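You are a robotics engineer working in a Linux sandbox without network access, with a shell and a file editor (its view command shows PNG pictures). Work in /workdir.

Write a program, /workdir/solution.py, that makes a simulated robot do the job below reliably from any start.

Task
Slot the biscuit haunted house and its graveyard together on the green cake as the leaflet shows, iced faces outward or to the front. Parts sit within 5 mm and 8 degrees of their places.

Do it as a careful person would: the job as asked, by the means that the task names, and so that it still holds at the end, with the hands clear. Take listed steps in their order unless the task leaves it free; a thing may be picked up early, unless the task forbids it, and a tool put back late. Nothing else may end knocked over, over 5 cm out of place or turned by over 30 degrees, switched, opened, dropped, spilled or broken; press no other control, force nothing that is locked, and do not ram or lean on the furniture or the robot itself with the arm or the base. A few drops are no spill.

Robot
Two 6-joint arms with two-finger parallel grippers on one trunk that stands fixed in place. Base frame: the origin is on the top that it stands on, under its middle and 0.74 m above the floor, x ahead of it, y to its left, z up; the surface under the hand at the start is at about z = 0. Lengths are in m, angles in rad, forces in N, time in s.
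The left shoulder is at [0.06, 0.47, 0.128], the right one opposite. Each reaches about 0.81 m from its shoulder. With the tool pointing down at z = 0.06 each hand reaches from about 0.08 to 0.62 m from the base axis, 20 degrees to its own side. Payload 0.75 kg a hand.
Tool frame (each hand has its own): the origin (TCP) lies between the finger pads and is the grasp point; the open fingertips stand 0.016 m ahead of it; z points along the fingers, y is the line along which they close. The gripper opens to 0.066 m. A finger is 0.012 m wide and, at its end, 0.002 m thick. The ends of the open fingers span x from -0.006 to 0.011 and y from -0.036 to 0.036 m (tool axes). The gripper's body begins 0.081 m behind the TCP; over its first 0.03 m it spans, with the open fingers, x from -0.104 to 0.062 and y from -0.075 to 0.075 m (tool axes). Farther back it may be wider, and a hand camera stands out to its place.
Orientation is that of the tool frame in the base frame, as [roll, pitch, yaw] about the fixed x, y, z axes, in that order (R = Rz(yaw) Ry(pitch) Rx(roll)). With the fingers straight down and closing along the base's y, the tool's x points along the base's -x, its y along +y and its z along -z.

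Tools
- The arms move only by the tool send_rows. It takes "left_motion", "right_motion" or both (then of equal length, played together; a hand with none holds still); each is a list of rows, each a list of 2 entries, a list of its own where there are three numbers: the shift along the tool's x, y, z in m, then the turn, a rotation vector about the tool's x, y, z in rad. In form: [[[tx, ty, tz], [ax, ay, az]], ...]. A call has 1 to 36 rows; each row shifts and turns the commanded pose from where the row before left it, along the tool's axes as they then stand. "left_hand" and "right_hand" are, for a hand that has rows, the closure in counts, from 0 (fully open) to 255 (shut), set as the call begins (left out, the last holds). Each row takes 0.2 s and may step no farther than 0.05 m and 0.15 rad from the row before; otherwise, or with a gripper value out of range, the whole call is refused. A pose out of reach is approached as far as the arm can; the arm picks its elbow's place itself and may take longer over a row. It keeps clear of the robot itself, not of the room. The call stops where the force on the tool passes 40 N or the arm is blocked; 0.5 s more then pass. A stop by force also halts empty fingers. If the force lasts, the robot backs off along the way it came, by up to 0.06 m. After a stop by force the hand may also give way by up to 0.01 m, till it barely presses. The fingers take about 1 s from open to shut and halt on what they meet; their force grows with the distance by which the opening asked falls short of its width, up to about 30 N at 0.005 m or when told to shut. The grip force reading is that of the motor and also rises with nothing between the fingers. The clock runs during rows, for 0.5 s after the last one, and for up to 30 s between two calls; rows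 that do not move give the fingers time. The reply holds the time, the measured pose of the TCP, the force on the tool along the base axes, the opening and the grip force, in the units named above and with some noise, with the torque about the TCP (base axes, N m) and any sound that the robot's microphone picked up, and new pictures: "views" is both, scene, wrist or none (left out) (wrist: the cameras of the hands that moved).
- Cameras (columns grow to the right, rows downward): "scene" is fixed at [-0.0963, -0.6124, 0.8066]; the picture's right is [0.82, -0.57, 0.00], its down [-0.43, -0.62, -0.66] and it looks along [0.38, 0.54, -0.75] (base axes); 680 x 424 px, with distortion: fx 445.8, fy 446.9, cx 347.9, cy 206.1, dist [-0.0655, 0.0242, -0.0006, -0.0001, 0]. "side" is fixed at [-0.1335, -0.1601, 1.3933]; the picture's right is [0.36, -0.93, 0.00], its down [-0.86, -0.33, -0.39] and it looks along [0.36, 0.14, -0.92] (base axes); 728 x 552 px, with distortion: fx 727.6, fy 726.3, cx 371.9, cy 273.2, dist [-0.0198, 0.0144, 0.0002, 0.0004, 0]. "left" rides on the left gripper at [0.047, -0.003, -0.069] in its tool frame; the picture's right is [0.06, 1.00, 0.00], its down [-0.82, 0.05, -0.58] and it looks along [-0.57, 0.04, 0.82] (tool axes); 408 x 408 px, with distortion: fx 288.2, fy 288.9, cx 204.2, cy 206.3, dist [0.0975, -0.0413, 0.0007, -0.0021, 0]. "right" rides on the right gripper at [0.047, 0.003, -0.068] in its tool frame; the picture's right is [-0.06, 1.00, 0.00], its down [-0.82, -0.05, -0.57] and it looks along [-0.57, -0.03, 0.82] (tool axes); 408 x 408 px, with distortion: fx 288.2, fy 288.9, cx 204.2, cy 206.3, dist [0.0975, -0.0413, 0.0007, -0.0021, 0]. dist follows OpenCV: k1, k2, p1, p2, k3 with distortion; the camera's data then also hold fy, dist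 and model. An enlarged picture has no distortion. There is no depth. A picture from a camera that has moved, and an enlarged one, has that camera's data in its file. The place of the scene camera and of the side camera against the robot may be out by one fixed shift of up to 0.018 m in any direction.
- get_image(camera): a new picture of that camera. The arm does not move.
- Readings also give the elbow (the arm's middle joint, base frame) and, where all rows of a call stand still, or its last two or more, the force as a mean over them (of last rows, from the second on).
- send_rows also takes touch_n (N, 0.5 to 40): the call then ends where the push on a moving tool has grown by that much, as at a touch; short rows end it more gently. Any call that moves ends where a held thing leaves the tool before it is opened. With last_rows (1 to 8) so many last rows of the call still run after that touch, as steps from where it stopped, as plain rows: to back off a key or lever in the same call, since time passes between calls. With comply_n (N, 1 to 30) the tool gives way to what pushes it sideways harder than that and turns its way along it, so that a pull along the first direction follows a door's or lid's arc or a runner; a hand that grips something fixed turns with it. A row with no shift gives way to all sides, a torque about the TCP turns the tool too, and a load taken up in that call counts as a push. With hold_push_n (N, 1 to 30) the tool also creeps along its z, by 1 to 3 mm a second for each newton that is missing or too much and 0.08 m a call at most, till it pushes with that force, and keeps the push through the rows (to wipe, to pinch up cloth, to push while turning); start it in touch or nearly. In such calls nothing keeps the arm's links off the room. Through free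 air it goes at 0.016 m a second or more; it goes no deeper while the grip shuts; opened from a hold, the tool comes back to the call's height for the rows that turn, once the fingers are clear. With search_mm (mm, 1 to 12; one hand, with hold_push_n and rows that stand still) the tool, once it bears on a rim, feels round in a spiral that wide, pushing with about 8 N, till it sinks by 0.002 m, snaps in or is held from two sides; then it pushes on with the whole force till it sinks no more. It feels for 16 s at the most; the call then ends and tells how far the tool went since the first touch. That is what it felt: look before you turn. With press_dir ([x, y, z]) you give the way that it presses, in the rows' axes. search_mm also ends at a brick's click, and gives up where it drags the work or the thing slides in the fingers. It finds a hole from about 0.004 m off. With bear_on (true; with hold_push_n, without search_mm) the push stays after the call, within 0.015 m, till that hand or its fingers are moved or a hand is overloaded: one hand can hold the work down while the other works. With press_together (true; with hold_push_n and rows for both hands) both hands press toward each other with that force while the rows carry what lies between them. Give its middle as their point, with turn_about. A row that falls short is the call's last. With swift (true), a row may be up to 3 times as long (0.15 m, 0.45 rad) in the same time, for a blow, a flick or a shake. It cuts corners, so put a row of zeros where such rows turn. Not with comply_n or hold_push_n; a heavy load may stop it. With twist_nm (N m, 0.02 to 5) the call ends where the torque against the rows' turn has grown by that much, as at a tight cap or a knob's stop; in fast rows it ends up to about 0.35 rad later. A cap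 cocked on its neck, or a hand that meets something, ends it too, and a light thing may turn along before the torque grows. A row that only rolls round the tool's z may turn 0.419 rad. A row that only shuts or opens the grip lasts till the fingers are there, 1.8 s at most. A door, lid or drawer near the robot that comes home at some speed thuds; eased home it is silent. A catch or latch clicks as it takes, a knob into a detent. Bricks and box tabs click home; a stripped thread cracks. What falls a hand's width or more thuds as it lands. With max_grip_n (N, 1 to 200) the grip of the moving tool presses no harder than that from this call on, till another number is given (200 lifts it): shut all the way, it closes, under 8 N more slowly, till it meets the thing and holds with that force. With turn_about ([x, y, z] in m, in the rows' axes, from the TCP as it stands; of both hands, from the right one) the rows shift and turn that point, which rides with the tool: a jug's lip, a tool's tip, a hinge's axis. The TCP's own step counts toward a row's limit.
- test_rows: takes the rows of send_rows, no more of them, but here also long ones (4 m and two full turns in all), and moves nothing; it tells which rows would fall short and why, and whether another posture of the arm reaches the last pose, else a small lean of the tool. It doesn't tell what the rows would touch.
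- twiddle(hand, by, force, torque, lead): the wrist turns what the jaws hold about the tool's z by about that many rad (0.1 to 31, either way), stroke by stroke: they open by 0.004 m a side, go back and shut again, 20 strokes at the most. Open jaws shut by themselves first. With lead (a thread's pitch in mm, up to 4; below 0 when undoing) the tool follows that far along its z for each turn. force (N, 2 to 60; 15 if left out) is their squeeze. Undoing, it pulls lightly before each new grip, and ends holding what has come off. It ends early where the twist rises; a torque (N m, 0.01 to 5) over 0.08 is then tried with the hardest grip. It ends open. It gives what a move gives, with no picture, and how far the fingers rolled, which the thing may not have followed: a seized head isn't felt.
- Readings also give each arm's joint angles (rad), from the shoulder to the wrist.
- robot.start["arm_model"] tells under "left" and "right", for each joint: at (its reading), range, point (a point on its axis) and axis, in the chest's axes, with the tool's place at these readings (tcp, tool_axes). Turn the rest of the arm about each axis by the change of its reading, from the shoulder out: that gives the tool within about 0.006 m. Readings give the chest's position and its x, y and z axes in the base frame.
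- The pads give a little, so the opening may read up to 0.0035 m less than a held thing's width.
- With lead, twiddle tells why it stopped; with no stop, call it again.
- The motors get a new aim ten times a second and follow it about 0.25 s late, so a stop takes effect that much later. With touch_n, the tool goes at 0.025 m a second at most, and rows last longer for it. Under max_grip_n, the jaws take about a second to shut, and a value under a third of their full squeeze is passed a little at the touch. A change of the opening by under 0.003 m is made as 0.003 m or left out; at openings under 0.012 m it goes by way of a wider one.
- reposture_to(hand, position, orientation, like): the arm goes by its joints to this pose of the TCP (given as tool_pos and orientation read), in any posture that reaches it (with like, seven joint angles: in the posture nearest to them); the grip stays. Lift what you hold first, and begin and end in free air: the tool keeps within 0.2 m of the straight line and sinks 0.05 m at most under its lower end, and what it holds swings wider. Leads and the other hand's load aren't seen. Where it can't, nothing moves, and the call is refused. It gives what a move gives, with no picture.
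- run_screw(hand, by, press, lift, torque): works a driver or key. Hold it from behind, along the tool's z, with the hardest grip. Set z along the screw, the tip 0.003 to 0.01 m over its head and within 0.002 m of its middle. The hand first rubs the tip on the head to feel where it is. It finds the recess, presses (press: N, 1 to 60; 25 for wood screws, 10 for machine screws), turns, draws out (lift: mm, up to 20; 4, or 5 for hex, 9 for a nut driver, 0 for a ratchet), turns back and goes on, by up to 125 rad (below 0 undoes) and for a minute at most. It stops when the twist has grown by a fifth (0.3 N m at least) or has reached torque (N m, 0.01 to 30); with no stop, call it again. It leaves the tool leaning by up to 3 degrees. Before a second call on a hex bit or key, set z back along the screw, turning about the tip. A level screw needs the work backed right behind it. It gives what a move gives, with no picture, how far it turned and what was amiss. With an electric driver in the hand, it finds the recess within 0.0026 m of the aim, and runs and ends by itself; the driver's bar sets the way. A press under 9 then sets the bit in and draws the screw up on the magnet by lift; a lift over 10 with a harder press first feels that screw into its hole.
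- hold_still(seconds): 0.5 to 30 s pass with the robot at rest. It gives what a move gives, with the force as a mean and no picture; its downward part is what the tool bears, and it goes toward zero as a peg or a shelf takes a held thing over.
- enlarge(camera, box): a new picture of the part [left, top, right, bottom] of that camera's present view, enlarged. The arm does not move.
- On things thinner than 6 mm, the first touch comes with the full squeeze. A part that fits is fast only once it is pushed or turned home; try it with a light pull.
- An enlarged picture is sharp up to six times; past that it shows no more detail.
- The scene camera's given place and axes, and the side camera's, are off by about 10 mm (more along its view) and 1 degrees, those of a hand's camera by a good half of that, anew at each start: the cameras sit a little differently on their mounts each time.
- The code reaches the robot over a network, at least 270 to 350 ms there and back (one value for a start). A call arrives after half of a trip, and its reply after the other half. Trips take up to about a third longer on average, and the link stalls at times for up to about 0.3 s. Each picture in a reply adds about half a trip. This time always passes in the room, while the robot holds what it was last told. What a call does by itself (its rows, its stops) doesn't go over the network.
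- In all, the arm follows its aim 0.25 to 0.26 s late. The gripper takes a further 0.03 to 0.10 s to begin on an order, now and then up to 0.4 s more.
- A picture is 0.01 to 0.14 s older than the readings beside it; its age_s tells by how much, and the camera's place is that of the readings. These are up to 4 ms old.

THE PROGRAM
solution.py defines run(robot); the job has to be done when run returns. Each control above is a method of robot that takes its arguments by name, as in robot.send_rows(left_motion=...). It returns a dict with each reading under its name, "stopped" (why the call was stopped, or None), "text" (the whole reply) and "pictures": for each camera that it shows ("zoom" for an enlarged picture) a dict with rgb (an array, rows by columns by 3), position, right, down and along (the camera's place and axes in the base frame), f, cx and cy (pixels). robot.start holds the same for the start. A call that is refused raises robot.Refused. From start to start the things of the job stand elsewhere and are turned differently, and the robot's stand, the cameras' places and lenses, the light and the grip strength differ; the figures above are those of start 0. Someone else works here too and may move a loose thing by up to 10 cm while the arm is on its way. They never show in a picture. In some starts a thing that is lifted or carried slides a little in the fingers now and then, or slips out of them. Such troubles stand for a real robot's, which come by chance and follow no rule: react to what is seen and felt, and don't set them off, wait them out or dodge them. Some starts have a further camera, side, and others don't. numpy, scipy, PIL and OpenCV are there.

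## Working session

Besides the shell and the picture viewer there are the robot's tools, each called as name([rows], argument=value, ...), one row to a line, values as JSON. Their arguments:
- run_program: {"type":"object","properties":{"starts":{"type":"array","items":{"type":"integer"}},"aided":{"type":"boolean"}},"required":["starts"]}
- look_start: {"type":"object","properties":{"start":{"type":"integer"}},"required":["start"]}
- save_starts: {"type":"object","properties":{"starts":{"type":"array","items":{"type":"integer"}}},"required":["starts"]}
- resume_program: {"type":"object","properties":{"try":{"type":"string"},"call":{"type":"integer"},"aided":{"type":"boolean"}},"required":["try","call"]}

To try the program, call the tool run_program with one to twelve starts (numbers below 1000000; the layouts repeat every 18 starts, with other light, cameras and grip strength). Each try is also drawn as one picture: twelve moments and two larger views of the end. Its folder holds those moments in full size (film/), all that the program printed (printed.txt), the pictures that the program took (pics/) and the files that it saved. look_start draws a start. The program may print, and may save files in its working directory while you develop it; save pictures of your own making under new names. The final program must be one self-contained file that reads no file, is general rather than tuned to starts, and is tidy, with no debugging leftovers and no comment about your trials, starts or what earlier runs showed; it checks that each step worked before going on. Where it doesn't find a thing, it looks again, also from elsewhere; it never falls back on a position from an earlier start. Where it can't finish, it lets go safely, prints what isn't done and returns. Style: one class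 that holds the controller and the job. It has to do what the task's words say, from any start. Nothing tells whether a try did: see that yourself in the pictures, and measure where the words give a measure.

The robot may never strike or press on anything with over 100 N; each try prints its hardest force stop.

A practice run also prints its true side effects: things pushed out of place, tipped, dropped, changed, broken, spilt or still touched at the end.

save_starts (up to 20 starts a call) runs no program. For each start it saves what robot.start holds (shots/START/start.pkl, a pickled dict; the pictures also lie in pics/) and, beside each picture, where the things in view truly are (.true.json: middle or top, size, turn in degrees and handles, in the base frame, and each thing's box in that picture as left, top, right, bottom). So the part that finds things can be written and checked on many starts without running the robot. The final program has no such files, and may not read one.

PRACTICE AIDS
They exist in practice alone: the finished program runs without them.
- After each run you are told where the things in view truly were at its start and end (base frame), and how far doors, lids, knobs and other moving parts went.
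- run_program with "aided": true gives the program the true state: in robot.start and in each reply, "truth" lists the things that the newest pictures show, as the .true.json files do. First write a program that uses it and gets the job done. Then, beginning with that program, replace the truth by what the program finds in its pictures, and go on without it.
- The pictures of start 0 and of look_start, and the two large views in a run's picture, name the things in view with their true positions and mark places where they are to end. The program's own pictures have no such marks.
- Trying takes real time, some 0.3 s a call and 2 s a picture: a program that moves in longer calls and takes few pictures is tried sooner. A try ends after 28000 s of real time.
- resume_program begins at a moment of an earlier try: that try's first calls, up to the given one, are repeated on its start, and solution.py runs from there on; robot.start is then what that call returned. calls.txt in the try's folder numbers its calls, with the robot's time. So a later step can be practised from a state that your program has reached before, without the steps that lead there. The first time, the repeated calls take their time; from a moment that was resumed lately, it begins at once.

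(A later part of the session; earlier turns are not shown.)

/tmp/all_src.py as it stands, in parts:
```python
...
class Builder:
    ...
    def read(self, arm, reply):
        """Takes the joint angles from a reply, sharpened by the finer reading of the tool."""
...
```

```bash
cd /workdir/dev; cat src/p_job.py src/q_steps.py; cat dbg.py x5.py
```

```text
    # ------------------------------------------------------------ planning

    def opening(self, part, leaving=False):
        """How wide the fingers stand when they go in on a part, or when they leave it."""
        return 50 * MM if part.shape.round else 14 * MM if leaving else 22 * MM

    def goals(self, place):
        """The poses that a place stands for, moved along with the parts that carry it."""
        carriers = [part for part in self.parts if part.kind in place.on]
        goals = [self.cake @ T for T in place.poses]
        if not carriers:
            return goals
        seat = place.poses[0][2, 3] * Y + 0.03 * Y
        meant = np.array([apply(self.cake @ part.place.poses[0], seat) for part in carriers])
        found = np.array([apply(part.pose, seat) for part in carriers])
        yaw = 0.0
        if len(carriers) == 2:
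            yaw = np.cross(unit(meant[1] - meant[0]), unit(found[1] - found[0]))[2]
        motion = pose((found - meant).mean(axis=0)) @ turned_at(meant.mean(axis=0), spin(Z, yaw))
        return [motion @ T for T in goals]

    def above(self, place, goal, lift):
        """A part's pose on its way down; it is skewed till shortly before it engages."""
        skew = place.skew * (lift > place.mouth + 6 * MM)
        return shifted(turned_at(goal[:3, 3], spin(Z, skew)) @ goal @ place.release, lift * Z)

    def taking_cost(self, arm, part, grips, cost):
        T, out = part.pose @ grips, way_out(part.shape, grips)
        stages = [T, drawn_back(T, out), drawn_back(T, out / 2), shifted(T, 0.05 * Z)]
        return self.strain(arm, stages, cost + leverage(part.shape, part.pose, grips), self.opening(part),
                           self.surroundings(part))

    def putting_cost(self, arm, part, place, goal, grips, cost, least=2 * MM):
        T, out = goal @ place.release @ grips, way_out(part.shape, grips)
        stages = [T, drawn_back(T, out), drawn_back(T, out / 2)]
        stages += [self.above(place, goal, lift) @ grips for lift in np.linspace(place.clear, place.mouth + 8 * MM, 3)]
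        return self.strain(arm, stages, cost + leverage(part.shape, goal @ place.release, grips), self.opening(part, True),
                           self.surroundings(part), least)

    def plan_handover(self, part, giver, first, first_cost, second, second_cost):
        """The best grips for both hands, and a pose of the part at which both can hold it."""
        taker, gap, best = self.other(giver), self.opening(part), Record(cost=np.inf)
        a, b = [self.random.permutation(np.argsort(cost)[:min(1500, np.isfinite(cost).sum())])[:250]
                for cost in (first_cost, second_cost)]
        a, b = [index.ravel() for index in np.meshgrid(a, b)]
        cosine = (first[a, :3, 2] * second[b, :3, 2]).sum(axis=1)
        cost = first_cost[a] + second_cost[b] + short_of(cosine, -0.5, 0.5)
        order = np.argsort(np.where(cosine < 0.4, cost, np.inf))[:min(6000, (cosine < 0.4).sum())]
        a, b, cost = a[order], b[order], cost[order]
        room = room_of(moved_balls(invert(first[a]) @ second[b], hand_balls(gap)), hand_solids(HERE, gap), 0.015)
        cost = np.where(room > 4 * MM, cost + short_of(room, 12 * MM, 5 * MM), np.inf)
        solids, count = self.surroundings(part), 300
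        for k in np.argsort(cost)[:min(12, np.isfinite(cost).sum())]:
            if cost[k] > best.cost:
                break
            A, B = first[a[k]], second[b[k]]
            down = unit(A[:3, 2] + B[:3, 2])
            across = unit(A[:3, 2] - B[:3, 2]) * -giver.side
            level = pose(R=np.array([np.cross(across, -down), across, -down])) @ pose(-part.shape.centre)
            yaw, roll = self.random.uniform(-1, 1, (2, count)) * [[1.2], [0.7]]
            T = pose(self.random.uniform((0.16, -0.15, 0.1), (0.38, 0.15, 0.3), (count, 3))) @ spin(Z, yaw) @ spin(X, roll) @ level
            total = cost[k] + (leverage(part.shape, T, A) + leverage(part.shape, T, B)) / 2 + 3 * T[:, 2, 3]
            total[room_of(moved_balls(T, part.shape.balls), solids) < 0.03] = np.inf
            for arm, G in ((giver, A), (taker, B)):
                total = self.strain(arm, [T @ G, drawn_back(T @ G, way_out(part.shape, G))], total, gap, solids, 12 * MM)
            for n in np.argsort(total)[:4]:
                body = self.body(giver, self.joints(giver, T[n] @ A), gap)
                if total[n] < best.cost and self.room(taker, self.joints(taker, T[n] @ B)[None], body, gap)[0] > 4 * MM:
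                    best = Record(cost=total[n], arm=giver, grip=A, meeting=T[n], second=B)
        best.cost += HANDOVER_COST
        return best

    def plan(self, part, place):
        """The cheapest way to take a part to a place: an arm and its grip, and either the goal, or
        a meeting with the other hand and that hand's grip."""
        grips, quality = random_grips(part.shape, self.random)
        holder = self.holder(part)
        if holder:
            firsts = [(holder, holder.grip[None], np.zeros(1))]
        else:
            firsts = [(arm, grips, self.taking_cost(arm, part, grips, quality)) for arm in self.arms]
        firsts = [first for first in firsts if np.isfinite(first[2]).any()]
        best, goals = Record(cost=np.inf, meeting=None), self.goals(place)
        for arm, first, cost in firsts:
            for k, goal in enumerate(goals):
                total = self.putting_cost(arm, part, place, goal, first, cost, 0 if holder else 2 * MM)
                if total.min() < best.cost:
                    best = Record(cost=total.min(), arm=arm, grip=first[total.argmin()], meeting=None, goal=k)
        for arm, first, cost in firsts:
            if best.cost > cost.min() + HANDOVER_COST + 3:
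                last = np.min([self.putting_cost(self.other(arm), part, place, goal, grips, quality) for goal in goals], axis=0)
                best = min(best, self.plan_handover(part, arm, first, cost, grips, last), key=lambda plan: plan.cost)
        return best

    # ------------------------------------------------------------ handling a part

    def outline_points(self, part, T):
        return apply(T, part.shape.balls[:, :3])

    def holds(self, arm):
        return arm.squeeze > 0.4

    def close_on(self, arm, part):
        """Pinches a part lightly. Fingers that meet a biscuit at speed dent it, so they are first
        set to a narrow range of openings, from which one short, slow stroke ends just on it."""
        enough, empty = SURE_GRIP + 60 * part.shape.area, 0
        for _ in range(40):
            if arm.squeeze < 0.8 or arm.gap > BESIDE_BISCUIT:
                self.ask_fingers(arm, BESIDE_BISCUIT)
            self.ask_fingers(arm, RUN_UP + self.random.uniform(-0.2, 0.2) * MM)
            start = arm.gap
            if abs(arm.gap - RUN_UP) < 0.22 * MM:
                self.ask_fingers(arm, arm.gap - PINCH_STROKE, GENTLE_GRIP)
                self.stay(arm, 2, max_grip_n=200)
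                self.note("closed", part.kind, start * 1e3, arm.gap * 1e3, arm.squeeze)
                if arm.squeeze >= max(enough, SURE_GRIP):
                    return
                enough, empty = enough - 0.1, empty + (arm.gap < 5.7 * MM and not self.holds(arm))
                if empty == 2:
                    break
        raise RuntimeError("the fingers did not close on it")

    def check_grip(self, arm, views, spread, afresh=False):
        """Measures how the load lies in the fingers, within a spread in the tool's axes; gives how
        far that was off. Afresh, it is expected to lie flat between them."""
        part, tool = arm.load, self.tool(arm)
        before = tool @ invert(arm.grip)
        prior = tool @ invert(squared(arm.grip)) if afresh and not part.shape.round else None
        fit = self.fit_part(part, views, before, spread, tool @ pose(PINCH), prior)
        if fit.support < 0.5 or fit.count < 25:
            raise RuntimeError("it is not to be seen in the fingers")
        arm.grip = invert(fit.pose) @ tool
        self.note("grip", arm.squeeze, untwist(invert(pose(PINCH)) @ invert(arm.grip) @ squared(arm.grip) @ pose(PINCH))[[1, 3, 5]] * (1e3, 1 / DEG, 1 / DEG))
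        return length(self.outline_points(part, fit.pose) - self.outline_points(part, before)).max()

    def pinch(self, arm, part, grip):
        """Goes in from the drawn-back pose and shuts the fingers lightly on the part."""
        at = self.where(part)
        goal, start = at @ grip, drawn_back(at @ grip, way_out(part.shape, grip))
        self.settle(arm, start, pose(PINCH), (3, 2, 4, 25, 25, 25), 3)
        arm.way_back = start
        self.slide(arm, goal)
        self.settle(arm, goal, pose(PINCH), (1.3, 0.6, 1.3, 15, 20, 15), 6)
        grip = invert(at) @ self.tool(arm)
        self.close_on(arm, part)
        return grip if part.shape.round else squared(grip)

    def let_go(self, arm):
        """Opens the fingers and draws them off the part."""
        part = arm.load
        part.pose, arm.way_back = self.where(part), drawn_back(self.tool(arm), way_out(part.shape, arm.grip))
        arm.load = None
        self.set_fingers(arm, self.opening(part, True))
        self.go_back(arm)

    def go_back(self, arm):
        goal, arm.way_back = arm.way_back, None
        self.slide(arm, goal)

    def take(self, arm, part, grip):
        """Picks a part up, after a last look from close by."""
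        self.set_fingers(arm, self.opening(part))
        self.travel(arm, self.joints(arm, drawn_back(part.pose @ grip, way_out(part.shape, grip))))
        view = self.look(arm)
        if part.rack and not self.fit_rack(part.rack, view, self.racks[part.rack], 0.38):
            self.find_rack(part.rack)
            raise RuntimeError("its rack is not where it was")
        spread = (2, 2, 2, 4, 4, 4) if part.shape.round else (1.5, 0.5, 1.0, 3, 1, 0.5)
        fit = self.fit_part(part, [view], part.pose, spread)
        if fit.support < 0.5:
            raise RuntimeError("it is not where it was")
        part.pose = fit.pose
        arm.grip, arm.load, part.rack = self.pinch(arm, part, grip), part, None
        T = self.tool(arm)
        arm.way_back = None
        self.slide(arm, shifted(T, 20 * MM * Z), step=6 * MM)
        self.slide(arm, shifted(T, 50 * MM * Z))

    def hand_over(self, giver, meeting, grip):
        """Passes the load to the other hand, which takes it with this grip."""
        part, taker = giver.load, self.other(giver)
        self.travel(giver, self.joints(giver, meeting @ giver.grip))
        points = self.outline_points(part, self.where(part))
        views = self.two_looks(taker, [points], self.loaded_body(giver), self.face(part, meeting), steep=(0, 60))
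        self.check_grip(giver, views, (3, 1.5, 3, 3, 10, 1), afresh=True)
        goal, gap = self.where(part) @ grip, self.opening(part)
        if not np.isfinite(self.strain(taker, [goal[None]], [0], gap, self.body(giver, gap=gap), 0)[0]):
            raise RuntimeError("the hands would meet")
        self.set_fingers(taker, gap)
        self.travel(taker, self.joints(taker, drawn_back(goal, way_out(part.shape, grip))), make_room=False)
        taker.grip = self.pinch(taker, part, grip)
        taker.load, taker.way_back = part, None
        self.let_go(giver)

    def face(self, part, T):
        return None if part.shape.round else T[:3, 2]

    def post_watcher(self, arm, place, goal):
        """Measures the load and what will carry it, and leaves the free hand where it sees the load
        go into its place. Gives the points to watch."""
        part = arm.load
        mouth = self.above(place, goal, place.mouth + 3 * MM)
        tools = [self.tool(arm), mouth @ arm.grip, goal @ place.release @ arm.grip]
        tools.append(drawn_back(tools[-1], way_out(part.shape, arm.grip)))
        solids = [(part.shape, mouth)] + [s for T in tools for s in self.body(arm, self.joints(arm, T), self.opening(part))]
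        edges = apply(self.cake, CAKE.edges[:, :3])
        nearby = edges[np.argsort(length(edges - goal[:3, 3]))[:120:6]] + 2 * MM * Z
        points = [self.outline_points(part, mouth), nearby, self.outline_points(part, self.where(part))]
        views = [self.true_up(view) for view in self.two_looks(self.other(arm), points, solids, self.face(part, goal))]
        for carrier in self.parts:
            if carrier.kind in place.on:
                meant = self.cake @ carrier.place.poses[0]
                carrier.pose = self.fit_part(carrier, views, carrier.pose, (0.3, 0.3, 0.3, 0.7, 0.3, 0.2), prior=meant).pose
        self.check_grip(arm, views, (3, 0.5, 3, 3, 10, 0.7), afresh=True)
        return np.vstack([points[0], nearby, self.outline_points(part, goal)])

    def put(self, arm, place, choice):
        """Lowers the load into its place, lets go, and checks that it sits there."""
        part, goal = arm.load, self.goals(place)[choice]

        def at(lift):
            return self.above(place, goal, lift) @ arm.grip

        def bring(lift, within, step=8 * MM):
            self.slide(arm, at(lift), step=step)
            self.settle(arm, at(lift), invert(arm.grip), within)

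        def watch():
            return [self.true_up(self.look(self.other(arm), around))]

        def slipped():
            return self.check_grip(arm, watch(), (2, 0.25, 2, 0.5, 3, 0.3)) > 1.5 * MM

        self.travel(arm, self.joints(arm, at(place.clear)))
        around = self.post_watcher(arm, place, goal)
        goal = self.goals(place)[choice]
        if not np.isfinite(self.putting_cost(arm, part, place, goal, arm.grip[None], [0], 0)[0]):
            raise RuntimeError("it has shifted in the fingers")
        arm.way_back = at(place.clear)
        bring(place.clear, (2, 4, 2, 20, 20, 20))
        if place.skew:
            self.slide(arm, at(place.mouth + 8 * MM))
            slipped()
            bring(place.mouth + 8 * MM, (0.6, 1.5, 0.9, 15, 20, 8))
        for _ in range(3):
            self.slide(arm, at(place.mouth + 4 * MM), step=6 * MM)
            if not slipped():
                break
        self.settle(arm, at(place.mouth + 2 * MM), invert(arm.grip), (0.4, 0.9, 0.4, 10, 8, 8))
        for depth in (8 * MM, 11 * MM):
            self.slide(arm, at(max(place.mouth - depth, 0.5 * MM)), step=3 * MM)
            blocked = slipped()
            lift = (self.where(part) - goal @ place.release)[2, 3]
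            self.note("found", untwist(invert(goal @ place.release) @ self.where(part)) * 1e3)
            if blocked or lift < place.mouth - 3.5 * MM:
                break
        if lift >= place.mouth - 3.5 * MM:
            raise RuntimeError("it does not go in")
        for lift in np.linspace(lift, 1 * MM, 2 + int(lift / 0.02))[1:]:
            bring(lift, (1.0, 1.0, 1.0, 15, 20, 15), 5 * MM)
        self.let_go(arm)
        fit = self.fit_part(part, watch(), goal, (1.5, 2, 0.5, 2, 1, 2))
        off, askew = apart(fit.pose, goal, part.shape.centre)
        self.note("PLACED", part.kind, fit.support, untwist(invert(goal) @ fit.pose) * np.repeat([1e3, 1 / DEG], 3))
        part.pose = fit.pose
        if fit.support < 0.45 or off > 3.5 * MM or (askew > 5 * DEG and not part.shape.round):
            raise RuntimeError("it does not sit right")
        part.place = place

    # ------------------------------------------------------------ the job

    def recover(self):
        """After trouble: notes what has left the fingers, and backs out of tight spots."""
        for arm in self.arms:
            if arm.load and not self.holds(arm):
                arm.load.pose, arm.load = None, None
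            if arm.way_back is not None:
                if not arm.load:
                    self.set_fingers(arm, max(arm.gap, 22 * MM))
                self.go_back(arm)

    def fill(self, place):
        """Brings a part of the right kind to a place; whether that worked."""
        part = None
        for _ in range(3):
            try:
                self.recover()
                if part is None or part.rack:
                    part = self.choose(place)
                if part.pose is None:
                    raise RuntimeError("lost")
                plan = self.plan(part, place)
                if not np.isfinite(plan.cost):
                    raise RuntimeError("no grip takes it there")
                self.note("plan", part.kind, plan.arm.name, plan.cost, "handover" if plan.meeting is not None else "", apply(plan.grip, PINCH) * 1e3, plan.grip[:3, 2])
                if not self.holder(part):
                    self.take(plan.arm, part, plan.grip)
                if plan.meeting is not None:
                    self.hand_over(plan.arm, plan.meeting, plan.second)
                    plan = self.plan(part, place)
                    self.note("replan", plan.cost, "handover" if plan.meeting is not None else "")
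                if np.isfinite(plan.cost) and plan.meeting is None:
                    self.put(plan.arm, place, plan.goal)
                    return True
            except RuntimeError as trouble:
                print(f"{place.kind}: {trouble}")
                self.note("TROUBLE", place.kind, trouble)
        return False

    def choose(self, place):
        """The part for a place that leaves the easiest ways for the others of its kind."""
        spare = [part for part in self.parts if part.kind == place.kind and not part.place and part.pose is not None]
        if not spare:
            raise RuntimeError('none is left')
        if len(spare) == 1:
            return spare[0]
        places = [place] + [later for later in LEAFLET if later.kind == place.kind and later is not place][1 - len(spare):]
        costs = np.array([[self.plan(part, later).cost for part in spare] for later in places])
        self.note("choose", costs.round(1).tolist())
        return spare[linear_sum_assignment(np.minimum(costs, 1000) + self.random.uniform(0, 1, costs.shape))[1][0]]

    def build(self, places=LEAFLET):
        self.learn_arms()
        for side in SEATS:
            self.find_rack(side)
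        for arm in self.arms:
            self.hone(arm)
        for place in places:
            if not self.fill(place):
                break
        for arm in self.arms:
            self.park(arm)


# ======== development only
import pickle, traceback, time, os
np.set_printoptions(precision=2, suppress=True, linewidth=220)
_LOG = open('log.txt', 'w'); _KEEP = open('keep.pkl', 'wb'); _T0 = time.time()
def _note(self, *a):
    print(getattr(self, 'calls', 0), *[round(float(x), 3) if isinstance(x, (float, np.floating)) else x for x in a], file=_LOG, flush=True)
Builder.note = _note
class Spy:
    def __init__(s, robot):
        s.r = robot; s.start = robot.start; s.Refused = robot.Refused; s.n = 0; s.last = dict(robot.start); s.b = None; s.pics = 0; s.t = 0
    def __getattr__(s, name):
        def call(**k):
            t = time.time(); r = getattr(s.r, name)(**k); s.t += time.time() - t; s.n += 1; s.last.update(r)
            if r.get('pictures'): s.pics += 1
            if s.b is not None:
                s.b.calls = s.n
                odd = [l for l in r['text'].split('\n') if any(w in l.lower() for w in ('sound', 'heard', 'blocked', 'leant', 'thud', 'crack', 'left the')) and 'none' not in l.lower()]
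                key = [''.join(c for c in l if not c.isdigit()) for l in odd]
                if odd and key != s.__dict__.get('key'): s.b.note('TEXT', odd)
                s.key = key
            return r
        return call
_IDS = {id(v): k for k, v in SHAPES.items()}; _IDS[id(CAKE)] = 'cake'; _IDS[id(RACK)] = 'rack'
for _k, _v in enumerate(FINGER_BLOCKS + HAND_BLOCKS + UPPER_BLOCKS + FOREARM_BLOCKS): _IDS[id(_v)] = _k
def _named(solids): return [(_IDS[id(s)], T) for s, T in solids]
def _keep(self, tag, views, name, prior, result, others):
    V = []
    for v in views:
        d = {a: b for a, b in vars(v).items() if a in ('pose', 'focal', 'centre', 'dist')}
        d.update(jpg=cv2.imencode('.png', v.rgb.astype(np.uint8))[1], vague=_named(v.vague), arm=getattr(getattr(v, 'arm', None), 'name', '')); V.append(d)
    pickle.dump(dict(tag=tag, call=getattr(self, 'calls', 0), views=V, name=name, prior=prior, result=result, others=_named(others), cake=self.cake), _KEEP); _KEEP.flush()
Builder.keep = _keep
def make(robot):
    spy = Spy(robot); b = Builder(spy); spy.b = b; return b
def things(robot):
    t = robot.start['truth']; return t['things'] if isinstance(t, dict) else t
def finish(b):
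    print('calls', b.robot.n, 'pics', b.robot.pics, 'robot s', round(b.robot.t), 'all s', round(time.time() - _T0), 'cpu', round(time.process_time()))
def run(robot):
    b = make(robot)
    try:
        b.learn_arms()
        for side in SEATS: b.find_rack(side)
        for arm in b.arms: b.hone(arm)
        for place in LEAFLET:
            if place.kind != 'pumpkin' and all(p.place for p in b.parts if p.kind in place.on):
                b.note('=====', place.kind)
                if not b.fill(place):
                    b.note('FAILED', place.kind); print('FAILED', place.kind)
                    if any(arm.load for arm in b.arms): break
        b.recover()
        for arm in b.arms: b.park(arm)
    except Exception: traceback.print_exc(file=_LOG); print(traceback.format_exc()[-600:])
    finish(b)
```

```bash
cd /workdir/dev; sed -n 1,22p src/n_look.py; ls; ls ../runs | tail -20; cat lg.sh tr.sh; cat t4.py t5.py sim.py lib.py
```

```text
    # ------------------------------------------------------------ looking

    def look(self, arm, around=None):
        """A picture from the hand's camera, enlarged round some points if they are given, with
        the camera's true pose."""
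        box = None
        if around is not None:
            arm.lens.pose = self.tool(arm) @ self.mount(arm)
            pixels, width = project(arm.lens, around), arm.lens.rgb.shape[1]
            finest = width * arm.lens.focal[0] / (2500 * length(around.mean(axis=0) - arm.lens.pose[:3, 3]))
            half = max(np.ptp(pixels, axis=0).max() + 40, finest) / 2
            if half < 0.42 * width:
                middle = np.clip((pixels.min(axis=0) + pixels.max(axis=0)) / 2, half, width - half)
                box = [int(v) for v in (*(middle - half), *(middle + half))]
        if box:
            view = make_view(self.robot.enlarge(camera=arm.name, box=box)["pictures"]["zoom"])
        else:
            view = make_view(self.robot.get_image(camera=arm.name)["pictures"][arm.name])
        arm.joints = joints_for(shifted(view.pose @ invert(arm.mount), -arm.shoulder))
        view.arm, view.joints, view.pose = arm, arm.joints, self.tool(arm) @ self.mount(arm)
        view.vague = finger_solids(self.tool(arm), arm.gap) + self.body(self.other(arm))
ba.py
build.sh
c1.pkl
c1.py
c10.py
c11.py
c2.py
c3.py
c4.py
c5.py
c6.py
c7.py
c8.py
c9.py
cakefit.py
cakeviews.pkl
cakex.npy
calib.py
cals
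cv2.pkl
dbg.py
ef.py
fitout.py
fixed.pkl
fric.py
kin.py
kin2.py
lg.sh
lib.py
mlib.py
show.py
sim.py
src
src_old
t1.py
t2.py
t3.py
t4.py
t5.py
tr.sh
vt.py
x1.py
x2.py
x3.py
x4.py
x5.py
x6.py
x7.py
x8.py
x9.py
x_cal.py
x_util.py
036_start1
036_start12
036_start6
037_start0
037_start11
037_start16
037_start3
037_start4
037_start7
038_start0
038_start16
038_start4
039_start19
039_start20
039_start21
039_start26
039_start28
039_start31
040_start20
040_start26
#!/bin/bash
# lg.sh RUN from to : compact log
f=$(ls -d /workdir/runs/$1*)/log.txt
awk -v a=${2:-0} -v b=${3:-99999} '$1+0>=a && $1+0<=b || $1!~/^[0-9]+$/' $f | awk '/ closed /{printf "%s/%s/%s ", $(NF-2),$(NF-1),$NF; c=1; next} {if(c){print ""; c=0}; print}' | sed 's/np.float64//g; s/np.int64//g; s/  */ /g' | cut -c1-300
#!/bin/bash
# tr.sh RUN pattern before : log before each matching trouble
./lg.sh $1 | grep -v "travel\|vantage\|true up" | grep -B${3:-12} "$2" | cut -c1-170
from sim import *
kinds=sys.argv[1].split(',')
for s in map(int,sys.argv[2:]):
    b=world(s);print('layout',s,b.cake[:2,3])
    for place in LEAFLET:
        t=time.time()
        if place.kind in kinds or kinds==['all']:
            part=b.choose(place);pl=b.plan(part,place)
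            ang=lambda G:round(math.degrees(math.atan2(G[0,2],-G[1,2])))
            if np.isfinite(pl.cost): print(f'  {part.kind:13s}{pl.arm.name:6s}{pl.cost:5.1f}',(apply(pl.grip,PINCH)[:2]*1e3).round(),ang(pl.grip),*(['HAND',(apply(pl.second,PINCH)[:2]*1e3).round(),ang(pl.second),pl.meeting[:3,3]] if pl.meeting is not None else []),f'{time.time()-t:.1f}s')
            else: print('  ',part.kind,'FAIL')
        else: part=[p for p in b.parts if p.kind==place.kind and not p.place][0]
        part.pose=b.cake@place.poses[0];part.place=place;part.rack=None
from sim import *
for s in map(int,sys.argv[1:]):
    b=world(s);print('layout',s,b.cake[:2,3])
    for place in LEAFLET[:7]:
        part=[p for p in b.parts if p.kind==place.kind and not p.place][-1]
        if place.kind=='roof':
            G,c=random_grips(part.shape,b.random);ang=np.degrees(np.arctan2(G[:,0,2],-G[:,1,2]))
            def show(n,cost):
                ok=np.isfinite(cost);h=np.histogram(ang[ok],np.arange(-90,91,15))[0];print('   ',n,ok.sum(),h,round(cost.min(),1),(apply(G[cost.argmin()],PINCH)*1e3).round(),round(ang[cost.argmin()]))
            for arm in b.arms: show('take '+arm.name,b.taking_cost(arm,part,G,c))
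            for d in (26,28,30,32):
                place.release=turned_at(np.array([0, 8, 3.5]) * MM, spin(X, d * DEG))
                for arm in b.arms: show(f'put {d} '+arm.name,b.putting_cost(arm,part,place,b.goals(place)[0],G,c))
        part.pose=b.cake@place.poses[0];part.place=place;part.rack=None
"""offline planning harness: perfect arms, true poses"""
from lib import *
src=''.join(open(f).read() for f in sorted(glob.glob('/workdir/dev/src/[m-y]*.py')))
VERB=[0]
Builder.note=lambda self,*a: print('   ',*[round(float(x),3) if isinstance(x,(float,np.floating)) else x for x in a]) if VERB[0] else None
Builder.keep=lambda *a:None
F=pickle.load(open('/workdir/dev/fixed.pkl','rb'))
def world(s):
    st=pickle.load(open(f'/workdir/shots/{s}/start.pkl','rb'))
    b=Builder(Record(start=st))
    th={(t['name'],tuple(t['centre'])):t for c in('side','scene') for t in json.load(open(f'/workdir/shots/{s}/pics/000_{c}.true.json'))['things']}.values()
    T=F[s,'side'][1]; b.scene=b.cake=flat_pose(T[0,3],T[1,3],CAKE_TOP,0)
    for side,ref in (('left','gingerbread house front'),('right','plain gingerbread gable')):
        r=[t for t in th if t['name']==ref][0]; b.racks[side]=flat_pose(*r['centre'][:2],0,(r['yaw']+90)*DEG)
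    for p in b.parts:
        if p.rack: p.pose=b.racks[p.rack]@p.seat
        else:
            t=[t for t in th if 'pump' in t['name']][0]; p.pose=flat_pose(*t['centre'][:2],0,0)@UPRIGHT
            if t['tilt']: p.pose=pose((*t['centre'][:2],.0125))@spin(Z,t['yaw']*DEG)@UPRIGHT@spin(X,t['tilt']*DEG)@pose(-p.shape.centre)
    return b
"""loads the program's sections for offline work"""
import glob,os
_d=os.path.dirname(os.path.abspath(__file__))
open('/tmp/all_src.py','w').write(''.join(open(_f).read() for _f in sorted(glob.glob(_d+'/src/*.py'))))
exec(compile(open('/tmp/all_src.py').read(),'/tmp/all_src.py','exec'))
import pickle,json,sys,time
np.set_printoptions(precision=2,suppress=True,linewidth=170)
def save(n,im): cv2.imwrite(n,np.ascontiguousarray(np.clip(im,0,255).astype(np.uint8)[...,::-1] if im.ndim==3 else np.clip(im,0,255).astype(np.uint8)))
def tile(ims,cols):
    ims=[np.clip(i,0,255).astype(np.uint8) for i in ims];ims=[np.dstack([i]*3) if i.ndim==2 else i for i in ims]
    H=max(i.shape[0] for i in ims);W=max(i.shape[1] for i in ims)
    ims=[cv2.copyMakeBorder(np.ascontiguousarray(i),0,H-i.shape[0],0,W-i.shape[1],0) for i in ims]
    while len(ims)%cols: ims.append(np.zeros_like(ims[0]))
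    return np.vstack([np.hstack(ims[i:i+cols]) for i in range(0,len(ims),cols)])
def draw(view,P,k=1,col=(255,0,255),im=None,r=10):
    if im is None: im=cv2.resize(np.clip(view.rgb,0,255).astype(np.uint8),None,fx=k,fy=k,interpolation=cv2.INTER_CUBIC)
    if len(P):
      for u in project(view,np.asarray(P)):
        if np.abs(u).max()<3000: cv2.circle(im,(int(((u[0]+.5)*k-.5)*16),int(((u[1]+.5)*k-.5)*16)),r,col,-1,cv2.LINE_AA,4)
    return im
def label(im,t,y=12): cv2.putText(im,str(t),(3,y),0,.42,(0,0,0),3);cv2.putText(im,str(t),(3,y),0,.42,(255,255,0),1);return im
def rectify(view,T,ur,vr,res=.25,g=10,z=0):
    """picture on the plane z of the frame T (mm)"""
    u=np.arange(ur[0],ur[1],res);v=np.arange(vr[1],vr[0],-res)
    P=np.stack([*np.meshgrid(u,v),np.full((len(v),len(u)),float(z))],-1)*MM
    im=np.clip(cv2.remap(view.rgb,project(view,apply(T,P)).astype(np.float32),None,cv2.INTER_CUBIC),0,255).astype(np.uint8)
    if g:
        ov=im.copy()
        for k in np.arange(np.ceil(ur[0]/g),ur[1]/g):
            x=int(round((k*g-ur[0])/res));cv2.line(ov,(x,0),(x,len(v)),(0,255,255) if k%5 else (255,255,0),1)
        for k in np.arange(np.ceil(vr[0]/g),vr[1]/g):
            y=int(round((vr[1]-k*g)/res));cv2.line(ov,(0,y),(len(u),y),(0,255,255) if k%5 else (255,255,0),1)
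        im=cv2.addWeighted(im,.75,ov,.25,0)
        for k in np.arange(np.ceil(ur[0]/g),ur[1]/g): cv2.putText(im,str(int(k*g)),(int((k*g-ur[0])/res)-8,10),0,.33,(255,255,255),1)
        for k in np.arange(np.ceil(vr[0]/g),vr[1]/g): cv2.putText(im,str(int(k*g)),(0,int((vr[1]-k*g)/res)+4),0,.33,(255,255,255),1)
    return im
_BY={**SHAPES,'cake':CAKE,'rack':RACK,**dict(enumerate(FINGER_BLOCKS+HAND_BLOCKS+UPPER_BLOCKS+FOREARM_BLOCKS))}
def kept(run):
    out=[]
    with open(glob.glob(f'/workdir/runs/{run}*/keep.pkl')[0],'rb') as f:
        while True:
            try: d=pickle.load(f)
            except Exception: break
            if 'view' in d: d['view'].rgb=d['view'].rgb.astype(np.float32)
            out.append(d)
    return out
def opened(d):
    V=[]
    for v in d['views']:
        v=Record(**v);v.rgb=cv2.imdecode(v.jpg,1).astype(np.float32);v.vague=[(_BY[n],T) for n,T in v.vague];V.append(v)
    return V,[(_BY[n],T) for n,T in d['others']]
def shown(d,k=1,prior=False):
    V,others=opened(d);ims=[]
    for v in V:
        if d['tag']=='rack': e=visible_edges(v,others,HERE,others);im=draw(v,e[0],k,r=7)
        else:
            s=(SHAPES[d['name']],d['result']);im=None
            im=draw(v,visible_edges(v,[(CAKE,d['cake'])],HERE,others[1:]+[s])[0],k,(0,255,255),r=5*k)
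            if prior: im=draw(v,visible_edges(v,[(s[0],d['prior'])],HERE,others)[0],k,(255,255,0),im,r=5*k)
            im=draw(v,visible_edges(v,[s],HERE,others+[s])[0],k,im=im,r=6*k)
        ims.append(label(im,f"{d['call']} {d['name']} {v.arm}"))
    return ims
def scatter(r,xr,yr,title='',size=(400,330),im=None,col=(0,0,200)):
    W,H=size
    f=lambda x,y:(int((x-xr[0])/(xr[1]-xr[0])*W),int((yr[1]-y)/(yr[1]-yr[0])*H))
    if im is None:
        im=np.full((H,W,3),255,np.uint8)
        for rg,k in ((xr,0),(yr,1)):
            st=10**np.floor(np.log10((rg[1]-rg[0])/2.5))
            for t in np.arange(np.ceil(rg[0]/st)*st,rg[1],st):
                a,b=(f(t,yr[0]),f(t,yr[1])) if k==0 else (f(xr[0],t),f(xr[1],t));cv2.line(im,a,b,(210,210,210));cv2.putText(im,f'{t:g}'[:5],(a[0]+2,a[1]-3),0,.35,(0,0,0))
    for p in r: cv2.circle(im,tuple(16*np.array(f(p[0],p[1]))),int(16*(p[2] if len(p)>2 else 1.5)),col,-1,cv2.LINE_AA,4)
    return label(im,title)
```

View /workdir/start0/pics/000_scene.png

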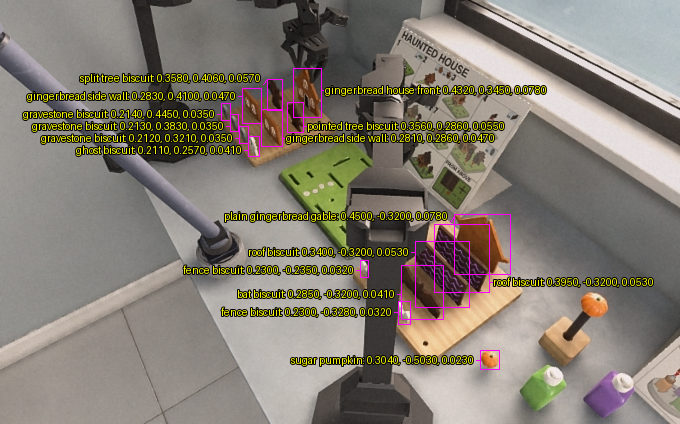

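```bash
cd /workdir/dev; grep -H "left the" ../runs/0[2-4]*/log.txt | grep -v TEXT | cut -c9-200 | head -50; echo; ./tr.sh 039_start26 "bat" 14 | head -70
```

```text
036_start1/log.txt:439 stop right stopped in row 1 (right hand): the held thing left the tool; the commanded pose is now the measured one ght_grasp_force: 3.4
036_start1/log.txt:stopped in row 1 (right hand): the held thing left the tool; the commanded pose is now the measured one [-0.01  0.39  1.55  0.93  1.29 -1.85] [-0.01  0.37  1.55  0.94  1.29 
036_start1/log.txt:439 TROUBLE plain gable the right arm stopped: stopped in row 1 (right hand): the held thing left the tool; the commanded pose is now the measured one
036_start12/log.txt:99 stop left stopped in row 1 (left hand): the held thing left the tool; the commanded pose is now the measured one 59
036_start12/log.txt:stopped in row 1 (left hand): the held thing left the tool; the commanded pose is now the measured one [-0.65  0.32  1.69  0.74  1.64  0.84] [-0.65  0.32  1.69  0.74  1.65 
036_start12/log.txt:99 TROUBLE house front the left arm stopped: stopped in row 1 (left hand): the held thing left the tool; the commanded pose is now the measured one
036_start12/log.txt:465 stop right stopped in row 1 (right hand): the held thing left the tool; the commanded pose is now the measured one 7
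036_start12/log.txt:stopped in row 1 (right hand): the held thing left the tool; the commanded pose is now the measured one [ 0.05  0.19  1.8   0.79  1.3  -1.9 ] [ 0.05  0.18  1.8   0.8   1.3 
036_start12/log.txt:465 TROUBLE plain gable the right arm stopped: stopped in row 1 (right hand): the held thing left the tool; the commanded pose is now the measured one
036_start12/log.txt:595 stop right stopped in row 1 (right hand): the held thing left the tool; the commanded pose is now the measured one 
036_start12/log.txt:stopped in row 1 (right hand): the held thing left the tool; the commanded pose is now the measured one [ 0.54 -0.09  2.1   0.01  1.14 -1.14] [ 0.54 -0.09  2.09  0.01  1.14
036_start12/log.txt:595 TROUBLE roof the right arm stopped: stopped in row 1 (right hand): the held thing left the tool; the commanded pose is now the measured one
036_start6/log.txt:270 stop left stopped in row 1 (left hand): the held thing left the tool; the commanded pose is now the measured one ght_grasp_force: 0.0
036_start6/log.txt:stopped in row 1 (left hand): the held thing left the tool; the commanded pose is now the measured one [-0.26 -0.34  2.39  0.12  1.1  -1.91] [-0.27 -0.35  2.39  0.12  1.1  -
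036_start6/log.txt:270 TROUBLE side wall the left arm stopped: stopped in row 1 (left hand): the held thing left the tool; the commanded pose is now the measured one
036_start6/log.txt:440 stop right stopped in row 1 (right hand): the held thing left the tool; the commanded pose is now the measured one ht_grasp_force: 2.8
036_start6/log.txt:stopped in row 1 (right hand): the held thing left the tool; the commanded pose is now the measured one [ 0.09  0.22  1.83  0.96  1.19 -1.94] [ 0.09  0.21  1.83  0.96  1.19 
036_start6/log.txt:440 TROUBLE plain gable the right arm stopped: stopped in row 1 (right hand): the held thing left the tool; the commanded pose is now the measured one
037_start0/log.txt:357 stop right stopped in row 1 (right hand): the held thing left the tool; the commanded pose is now the measured one 62
037_start0/log.txt:stopped in row 1 (right hand): the held thing left the tool; the commanded pose is now the measured one [ 0.51 -0.03  2.1   0.02  1.02 -1.07] [ 0.51 -0.04  2.1   0.02  1.02 
037_start0/log.txt:389 stop left stopped in row 1 (right hand): the held thing left the tool; the commanded pose is now the measured one 62
037_start0/log.txt:stopped in row 1 (right hand): the held thing left the tool; the commanded pose is now the measured one [-1.    0.27  1.22 -0.39  1.58 -1.93] [-1.    0.26  1.21 -0.39  1.59 
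037_start0/log.txt:495 stop left stopped in row 4 (left hand): the held thing left the tool; the commanded pose is now the measured one 0.0659
037_start0/log.txt:stopped in row 4 (left hand): the held thing left the tool; the commanded pose is now the measured one [-1.4   0.44  1.81  1.57  1.05  0.28] [-1.4   0.42  1.81  1.56  1.05  
037_start0/log.txt:495 TROUBLE roof the left arm stopped: stopped in row 4 (left hand): the held thing left the tool; the commanded pose is now the measured one
037_start0/log.txt:496 stop left stopped in row 4 (left hand): the held thing left the tool; the commanded pose is now the measured one 0.0659
037_start0/log.txt:stopped in row 4 (left hand): the held thing left the tool; the commanded pose is now the measured one [-1.41  0.34  1.84  1.53  1.    0.29] [-1.41  0.29  1.85  1.51  0.98  
037_start0/log.txt:496 TROUBLE roof the left arm stopped: stopped in row 4 (left hand): the held thing left the tool; the commanded pose is now the measured one
037_start16/log.txt:354 stop left stopped in row 1 (right hand): the held thing left the tool; the commanded pose is now the measured one 5
037_start16/log.txt:stopped in row 1 (right hand): the held thing left the tool; the commanded pose is now the measured one [-0.87  0.43  1.04 -0.09  1.5  -2.17] [-0.87  0.41  1.03 -0.09  1.5 
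037_start16/log.txt:355 stop left stopped in row 3 (right hand): the held thing left the tool; the commanded pose is now the measured one 65
037_start16/log.txt:stopped in row 3 (right hand): the held thing left the tool; the commanded pose is now the measured one [-0.87  0.43  1.04 -0.09  1.49 -2.17] [-0.87  0.41  1.03 -0.09  1.5 
037_start16/log.txt:355 TROUBLE roof the left arm stopped: stopped in row 3 (right hand): the held thing left the tool; the commanded pose is now the measured one
037_start4/log.txt:91 stop left stopped in row 1 (left hand): the held thing left the tool; the commanded pose is now the measured one 1
037_start4/log.txt:stopped in row 1 (left hand): the held thing left the tool; the commanded pose is now the measured one [ 0.14  0.23  1.81 -0.92  1.39  2.03] [ 0.14  0.22  1.81 -0.93  1.39  
039_start19/log.txt:279 stop left stopped in row 1 (right hand): the held thing left the tool; the commanded pose is now the 5.7 1.9
039_start21/log.txt:110 stop right stopped in row 1 (right hand): the held thing left the tool; the commanded pose is now the 6.3 1.9
039_start21/log.txt:290 stop left stopped in row 1 (right hand): the held thing left the tool; the commanded pose is now the 7.2 0.1
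039_start21/log.txt:300 stop left stopped in row 1 (right hand): the held thing left the tool; the commanded pose is now the 6.0 0.9
039_start26/log.txt:505 stop left stopped in row 4 (left hand): the held thing left the tool; the commanded pose is now the  6.1 2.3
039_start26/log.txt:505 TROUBLE split tree the left arm stopped: stopped in row 4 (left hand): the held thing left the tool; the commanded pose is now the measured one
039_start26/log.txt:527 stop left stopped in row 1 (left hand): the held thing left the tool; the commanded pose is now the  6.1 2.2
039_start26/log.txt:527 TROUBLE split tree the left arm stopped: stopped in row 1 (left hand): the held thing left the tool; the commanded pose is now the measured one
039_start26/log.txt:541 stop left stopped in row 9 (left hand): the held thing left the tool; the commanded pose is now the  6.1 2.5
039_start26/log.txt:541 TROUBLE split tree the left arm stopped: stopped in row 9 (left hand): the held thing left the tool; the commanded pose is now the measured one
039_start31/log.txt:323 stop left stopped in row 4 (left hand): the held thing left the tool; the commanded pose is now the  6.9 4.4
039_start31/log.txt:323 TROUBLE bat the left arm stopped: stopped in row 4 (left hand): the held thing left the tool; the commanded pose is now the measured one
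039_start31/log.txt:324 stop left stopped in row 14 (left hand): the held thing left the tool; the commanded pose is now the 6.7 4.3
039_start31/log.txt:324 TROUBLE bat the left arm stopped: stopped in row 14 (left hand): the held thing left the tool; the commanded pose is now the measured one
039_start31/log.txt:325 stop left stopped in row 10 (left hand): the held thing left the tool; the commanded pose is now the 6.7 4.4

312 grip 2.9 [ 0. -0. 0.89]
313 settled left 0 [ 0.51 -1.59 0.99 2.74 -1.2 -1.79]
315 fit side wall [(0.62), (0.62)] 175 [ 0.96 0. -0.66 0.17 -0.16 -0.07]
315 grip 2.7 [-0.01 0.16 0.82]
319 settled left 3 [ 0.44 -0.49 -0.81 3.07 -3.68 0.16]
321 fit side wall [(0.8)] 149 [ 0.08 -0.19 0.97 0.49 -0.03 0.05]
321 grip 2.7 [-0.19 0.65 0.87]
322 settled left 1 [ 0.15 0.6 -0.15 -6.91 -1.48 1.75]
324 fit side wall [(0.86)] 125 [-0.46 -0.3 -0.03 1.01 -0.7 0.09]
324 grip 2.5 [-0.48 1.64 0.97]
324 found [ -0.09 10. -0.91 13.79 -5.65 -11.94]
327 settled left 2 [ 0.66 0.76 0.8 -4.49 -4.05 7.1 ]
330 fit side wall [(0.83)] 140 [ 0.06 -0.64 -0.35 -0.77 -0.46 0.16]
330 PLACED side wall 0.833 [ 0.06 -0.64 -0.35 -0.77 -0.46 0.16]
330 ===== bat
330 plan bat left 0.578 [-1.74 55.32 0. ] [ 0.64 -0.77 0. ]
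334 rack right 0.77 148 [-0.01 -0.95 0. 0. 0. 1.84]
334 fit bat [(0.67), (0.34)] 67 [-0.06 0.02 -0.44 0.42 0.07 0. ]
334 settled left 0 [ 2.4 1.01 2.62 0.42 10.61 -13.31]
337 settled left 2 [ 0.8 -0.58 0.4 0.71 4.53 2.78]
10.5/6.1/3.1 
364 TEXT ['heard: thud']
371 fit house front [(0.8)] 309 [-0.63 -0.19 -0.34 0.21 0.01 0.11]
371 fit plain gable [(0.89)] 252 [ 0.72 -0.2 -0.05 0.29 0.11 -0.19]
371 fit bat [(0.2), (0.19)] 393 [-0.33 -0.03 -1.44 2.61 1.35 0.15]
371 TROUBLE bat it is not to be seen in the fingers
371 TROUBLE bat lost
371 TROUBLE bat lost
371 FAILED bat
```

```bash
cd /workdir/dev; ./lg.sh 039_start26 334 372; sed -n 358,368p ../runs/039_start26/calls.txt | cut -c1-260; ls ../runs/039_start26; grep -H "thud" ../runs/0[2-4]*/log.txt | cut -c9-200; tail -30 ../runs/039_start26/printed.txt
```

```text
334 rack right 0.77 148 [-0.01 -0.95 0. 0. 0. 1.84]
334 fit bat [(0.67), (0.34)] 67 [-0.06 0.02 -0.44 0.42 0.07 0. ]
334 settled left 0 [ 2.4 1.01 2.62 0.42 10.61 -13.31]
337 settled left 2 [ 0.8 -0.58 0.4 0.71 4.53 2.78]
10.5/6.1/3.1 
363 travel left 4 [372.94 195.34 250.27]
364 TEXT ['heard: thud']
365 vantage right 8.128 0.222 13 77
365 vantage right 9.438 0.25 44 112
365 travel right 2 [424.22 63.53 284.56]
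368 travel right 2 [370.15 54.35 216.41]
371 true up right 0.77 171 [ 0.06 -0.03 0.27 0.34 0.42 -0.16]
371 true up right 0.97 24 [ 0.13 -0.05 -0.14 -0.14 0. -0.04]
371 fit house front [(0.8)] 309 [-0.63 -0.19 -0.34 0.21 0.01 0.11]
371 fit plain gable [(0.89)] 252 [ 0.72 -0.2 -0.05 0.29 0.11 -0.19]
371 fit bat [(0.2), (0.19)] 393 [-0.33 -0.03 -1.44 2.61 1.35 0.15]
371 TROUBLE bat it is not to be seen in the fingers
371 TROUBLE bat lost
371 TROUBLE bat lost
371 FAILED bat
371 ===== roof
371 choose [[8.6, 8.7], [0.7, 0.6]]
371 plan roof right 8.556 handover [-3.19 87.51 0. ] [ 0.41 -0.91 0. ]
372 travel right 3 [ 321.89 -157.45 143.84]
358 1029.9 s send_rows
359 1030.9 s send_rows
360 1032.2 s send_rows
361 1033.4 s send_rows
362 1036.3 s send_rows
363 1038.8 s send_rows
364 1048.0 s send_rows
365 1049.6 s send_rows
366 1058.2 s send_rows
367 1063.4 s send_rows
368 1063.8 s enlarge
calls.txt
film
film.png
keep.pkl
log.txt
pics
printed.txt
solution.py
039_start26/log.txt:364 TEXT ['heard: thud']
side wall: it does not go in
side wall: it does not go in
side wall: it does not go in
side wall: it does not go in
bat: it is not to be seen in the fingers
bat: lost
bat: lost
FAILED bat
split tree: the left arm stopped: stopped in row 4 (left hand): the held thing left the tool; the commanded pose is now the measured one
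split tree: the left arm stopped: stopped in row 1 (left hand): the held thing left the tool; the commanded pose is now the measured one
split tree: the left arm stopped: stopped in row 9 (left hand): the held thing left the tool; the commanded pose is now the measured one
FAILED split tree
calls 544 pics 108 robot s 1260 all s 1312 cpu 48
```

```bash
cd /workdir/dev; for r in ../runs/039* ../runs/038* ../runs/037*; do python - $r <<'E'
import sys,re
L=open(sys.argv[1]+'/log.txt').read().replace('np.float64','').split('\n')
out=[];fresh=False
for i,l in enumerate(L):
    if ' closed ' in l: fresh=True
    if fresh and re.match(r'\d+ grip ',l) and ' fit ' in L[i-1]:
        v=[float(x) for x in re.findall(r'-?\d+\.\d*',L[i-1].split('[')[-1])]
        name=re.match(r'\d+ fit ([a-z ]+)',L[i-1]).group(1).strip()
        if len(v)==6: out.append(f"{name[:5]}({v[0]:.1f},{v[2]:.1f},{v[4]:.0f})")
        fresh=False
print(sys.argv[1][8:],' '.join(out))
E
done
```

```text
039_start19 plain(-0.9,1.5,-0) house(0.1,-0.1,0) side (-0.1,0.3,1) side (-1.4,0.2,-0) bat(-0.2,0.9,-2) bat(-1.0,0.9,-1) roof(0.4,0.9,1) roof(1.2,1.7,-1) roof(-3.3,0.6,-1) split(1.4,0.7,1) point(-0.0,1.5,1) grave(-2.2,0.6,2) grave(-0.2,2.3,2) grave(-1.5,0.8,3)
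039_start20 plain(0.5,3.9,-1) house(0.1,-0.6,0) side (1.2,-0.8,1) side (0.1,0.5,0) bat(2.5,-1.2,-4) roof(-0.5,0.1,-1) roof(0.1,-0.1,1) roof(5.7,0.3,-0) split(-1.6,-0.8,0) point(0.4,1.3,0) grave(2.6,-0.9,3) grave(0.1,0.3,2)
039_start21 plain(0.7,1.9,1) house(-0.0,-1.1,-0) side (-1.4,0.5,1) side (-0.6,-0.6,-0) bat(0.9,1.5,-0) bat(-2.5,1.3,-2) roof(1.0,1.7,-2) roof(2.8,2.5,-0) roof(-1.6,-0.2,-0) split(0.6,-1.4,-1) point(1.3,-1.7,1) grave(1.4,0.1,-0) grave(3.1,-2.0,1) fence(0.1,2.9,1) fence(1.2,-2.3,-14)
039_start26 plain(0.7,0.4,-0) house(0.5,-0.8,0) side (-0.7,0.1,1) side (-0.6,0.5,0) roof(0.9,0.7,1) roof(0.8,-0.1,0) roof(0.1,1.1,-2) split(0.9,1.2,6)
039_start28 plain(-1.6,1.5,0) house(-0.2,1.4,-0) side (0.3,0.5,-2) side (-1.0,1.5,-1) bat(-0.8,0.4,-2) roof(1.4,0.2,-0)
039_start31 plain(0.0,1.2,-1) house(-2.6,-0.2,-0) side (0.5,0.0,-1) side (-0.8,-0.0,-0)
038_start0 
038_start16 
038_start4 
037_start0 
037_start11 
037_start16 
037_start3 
037_start4 
037_start7 
```

```bash
cd /workdir/dev; cat x9.py; cat c11.py; ls ../runs/040_start20; head -c 1500 ../runs/040_start20/pics/$(ls ../runs/040_start20/pics | grep json | tail -1)
```

```text
def run(robot):
    b = make(robot); D=[]
    try:
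        b.learn_arms()
        for side in SEATS: b.find_rack(side)
        b.hone(b.left)
        arm=b.left
        def shot(tag):
            q0=arm.joints.copy(); v=b.look(arm); fit=b.fit_cake(v,b.cake)
            if fit: D.append(dict(tag=tag,q0=q0,q=arm.joints.copy(),aim=arm.aim.copy(),tool=b.tool(arm),true=b.cake@invert(fit.pose)@b.tool(arm)))
        for n,R in enumerate((about(Z,-1.6)@about(Y,math.pi), about(Y,math.pi), about(Z,-.7)@about(Y,2.5))):
            T=pose(apply(b.cake,CAKE_MIDDLE)+.12*Z-R[:,2]*(1,1,0)*.05,R)
            b.travel(arm,b.joints(arm,T)); shot((n,'start'))
            for j in range(5):
                for s in (1,-1,-1,1):
                    q=arm.joints; b.follow(arm,[q+np.eye(6)[j]*s*.025*t for t in eased(4)]); shot((n,j,s))
            for dz in (-10,-10,20,-30,30):
                G=shifted(b.tool(arm),dz*MM*Z); b.slide(arm,G,step=3*MM if abs(dz)<15 else .015); shot((n,'z',dz)); D[-1]['goal']=G
            S=[]
            for k in range(14):
                b.slide(arm,shifted(T,2*MM*Z+b.random.normal(0,1*MM,3)),step=6*MM)
                b.settle(arm,T,pose(.07*Z),(.4,.4,.9,10,8,8))
                q0,a0=arm.joints.copy(),arm.aim.copy(); dz=(3,10)[k%2]
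                G=shifted(T,-dz*MM*Z); b.slide(arm,G,step=3*MM)
                S.append((dz,q0,a0,b.joints(arm,G),arm.joints.copy(),apply(b.tool(arm,q0),.07*Z)-apply(T,.07*Z),apply(b.tool(arm),.07*Z)-apply(G,.07*Z)))
                b.slide(arm,shifted(T,8*MM*Z))
            D.append(dict(tag=(n,'strokes'),S=S))
    except Exception: traceback.print_exc(file=_LOG); print(traceback.format_exc()[-600:])
    pickle.dump(D,open('play.pkl','wb'))
    finish(b)
from lib import *
for s in ('040_start20','040_start26'):
    D=pickle.load(open(f'/workdir/runs/{s}/play.pkl','rb'))
    for d in D:
        if d['tag'][1]=='strokes':
            S=d['S'];q0,a0,qg,q1,e0,e1=[np.array([x[k] for x in S]) for k in range(1,7)]
            J=jacobian(q0[0],.07*Z)[:3]
            print(d['tag'],'settled rms',np.sqrt((e0**2).mean(0))*1e3,'after',np.sqrt((e1**2).mean(0))*1e3,'joint err rms',np.sqrt(((q1-qg)**2).mean(0))*1e3,'lateral lever',np.hypot(J[0],J[1]))
            if d['tag'][0]==0:
                for x in S: print('  ',x[0],'want',((x[3]-x[1])*1e3).round(1),'err',((x[4]-x[3])*1e3).round(1),'aim',((x[2]-x[1]-give(x[1])[0])*1e3).round(1))
calls.txt
film
film.png
keep.pkl
log.txt
pics
play.pkl
printed.txt
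solution.py
{"position": [0.2057, 0.2152, 0.1753], "right": [0.5743, 0.8172, -0.0477], "down": [0.2868, -0.1462, 0.9468], "along": [0.7667, -0.5574, -0.3184], "f": 288.2, "cx": 204.2, "cy": 206.3, "fy": 288.9, "dist": [0.0975, -0.0413, 0.0007, -0.0021, 0], "model": "radial", "age_s": 0.05}
```

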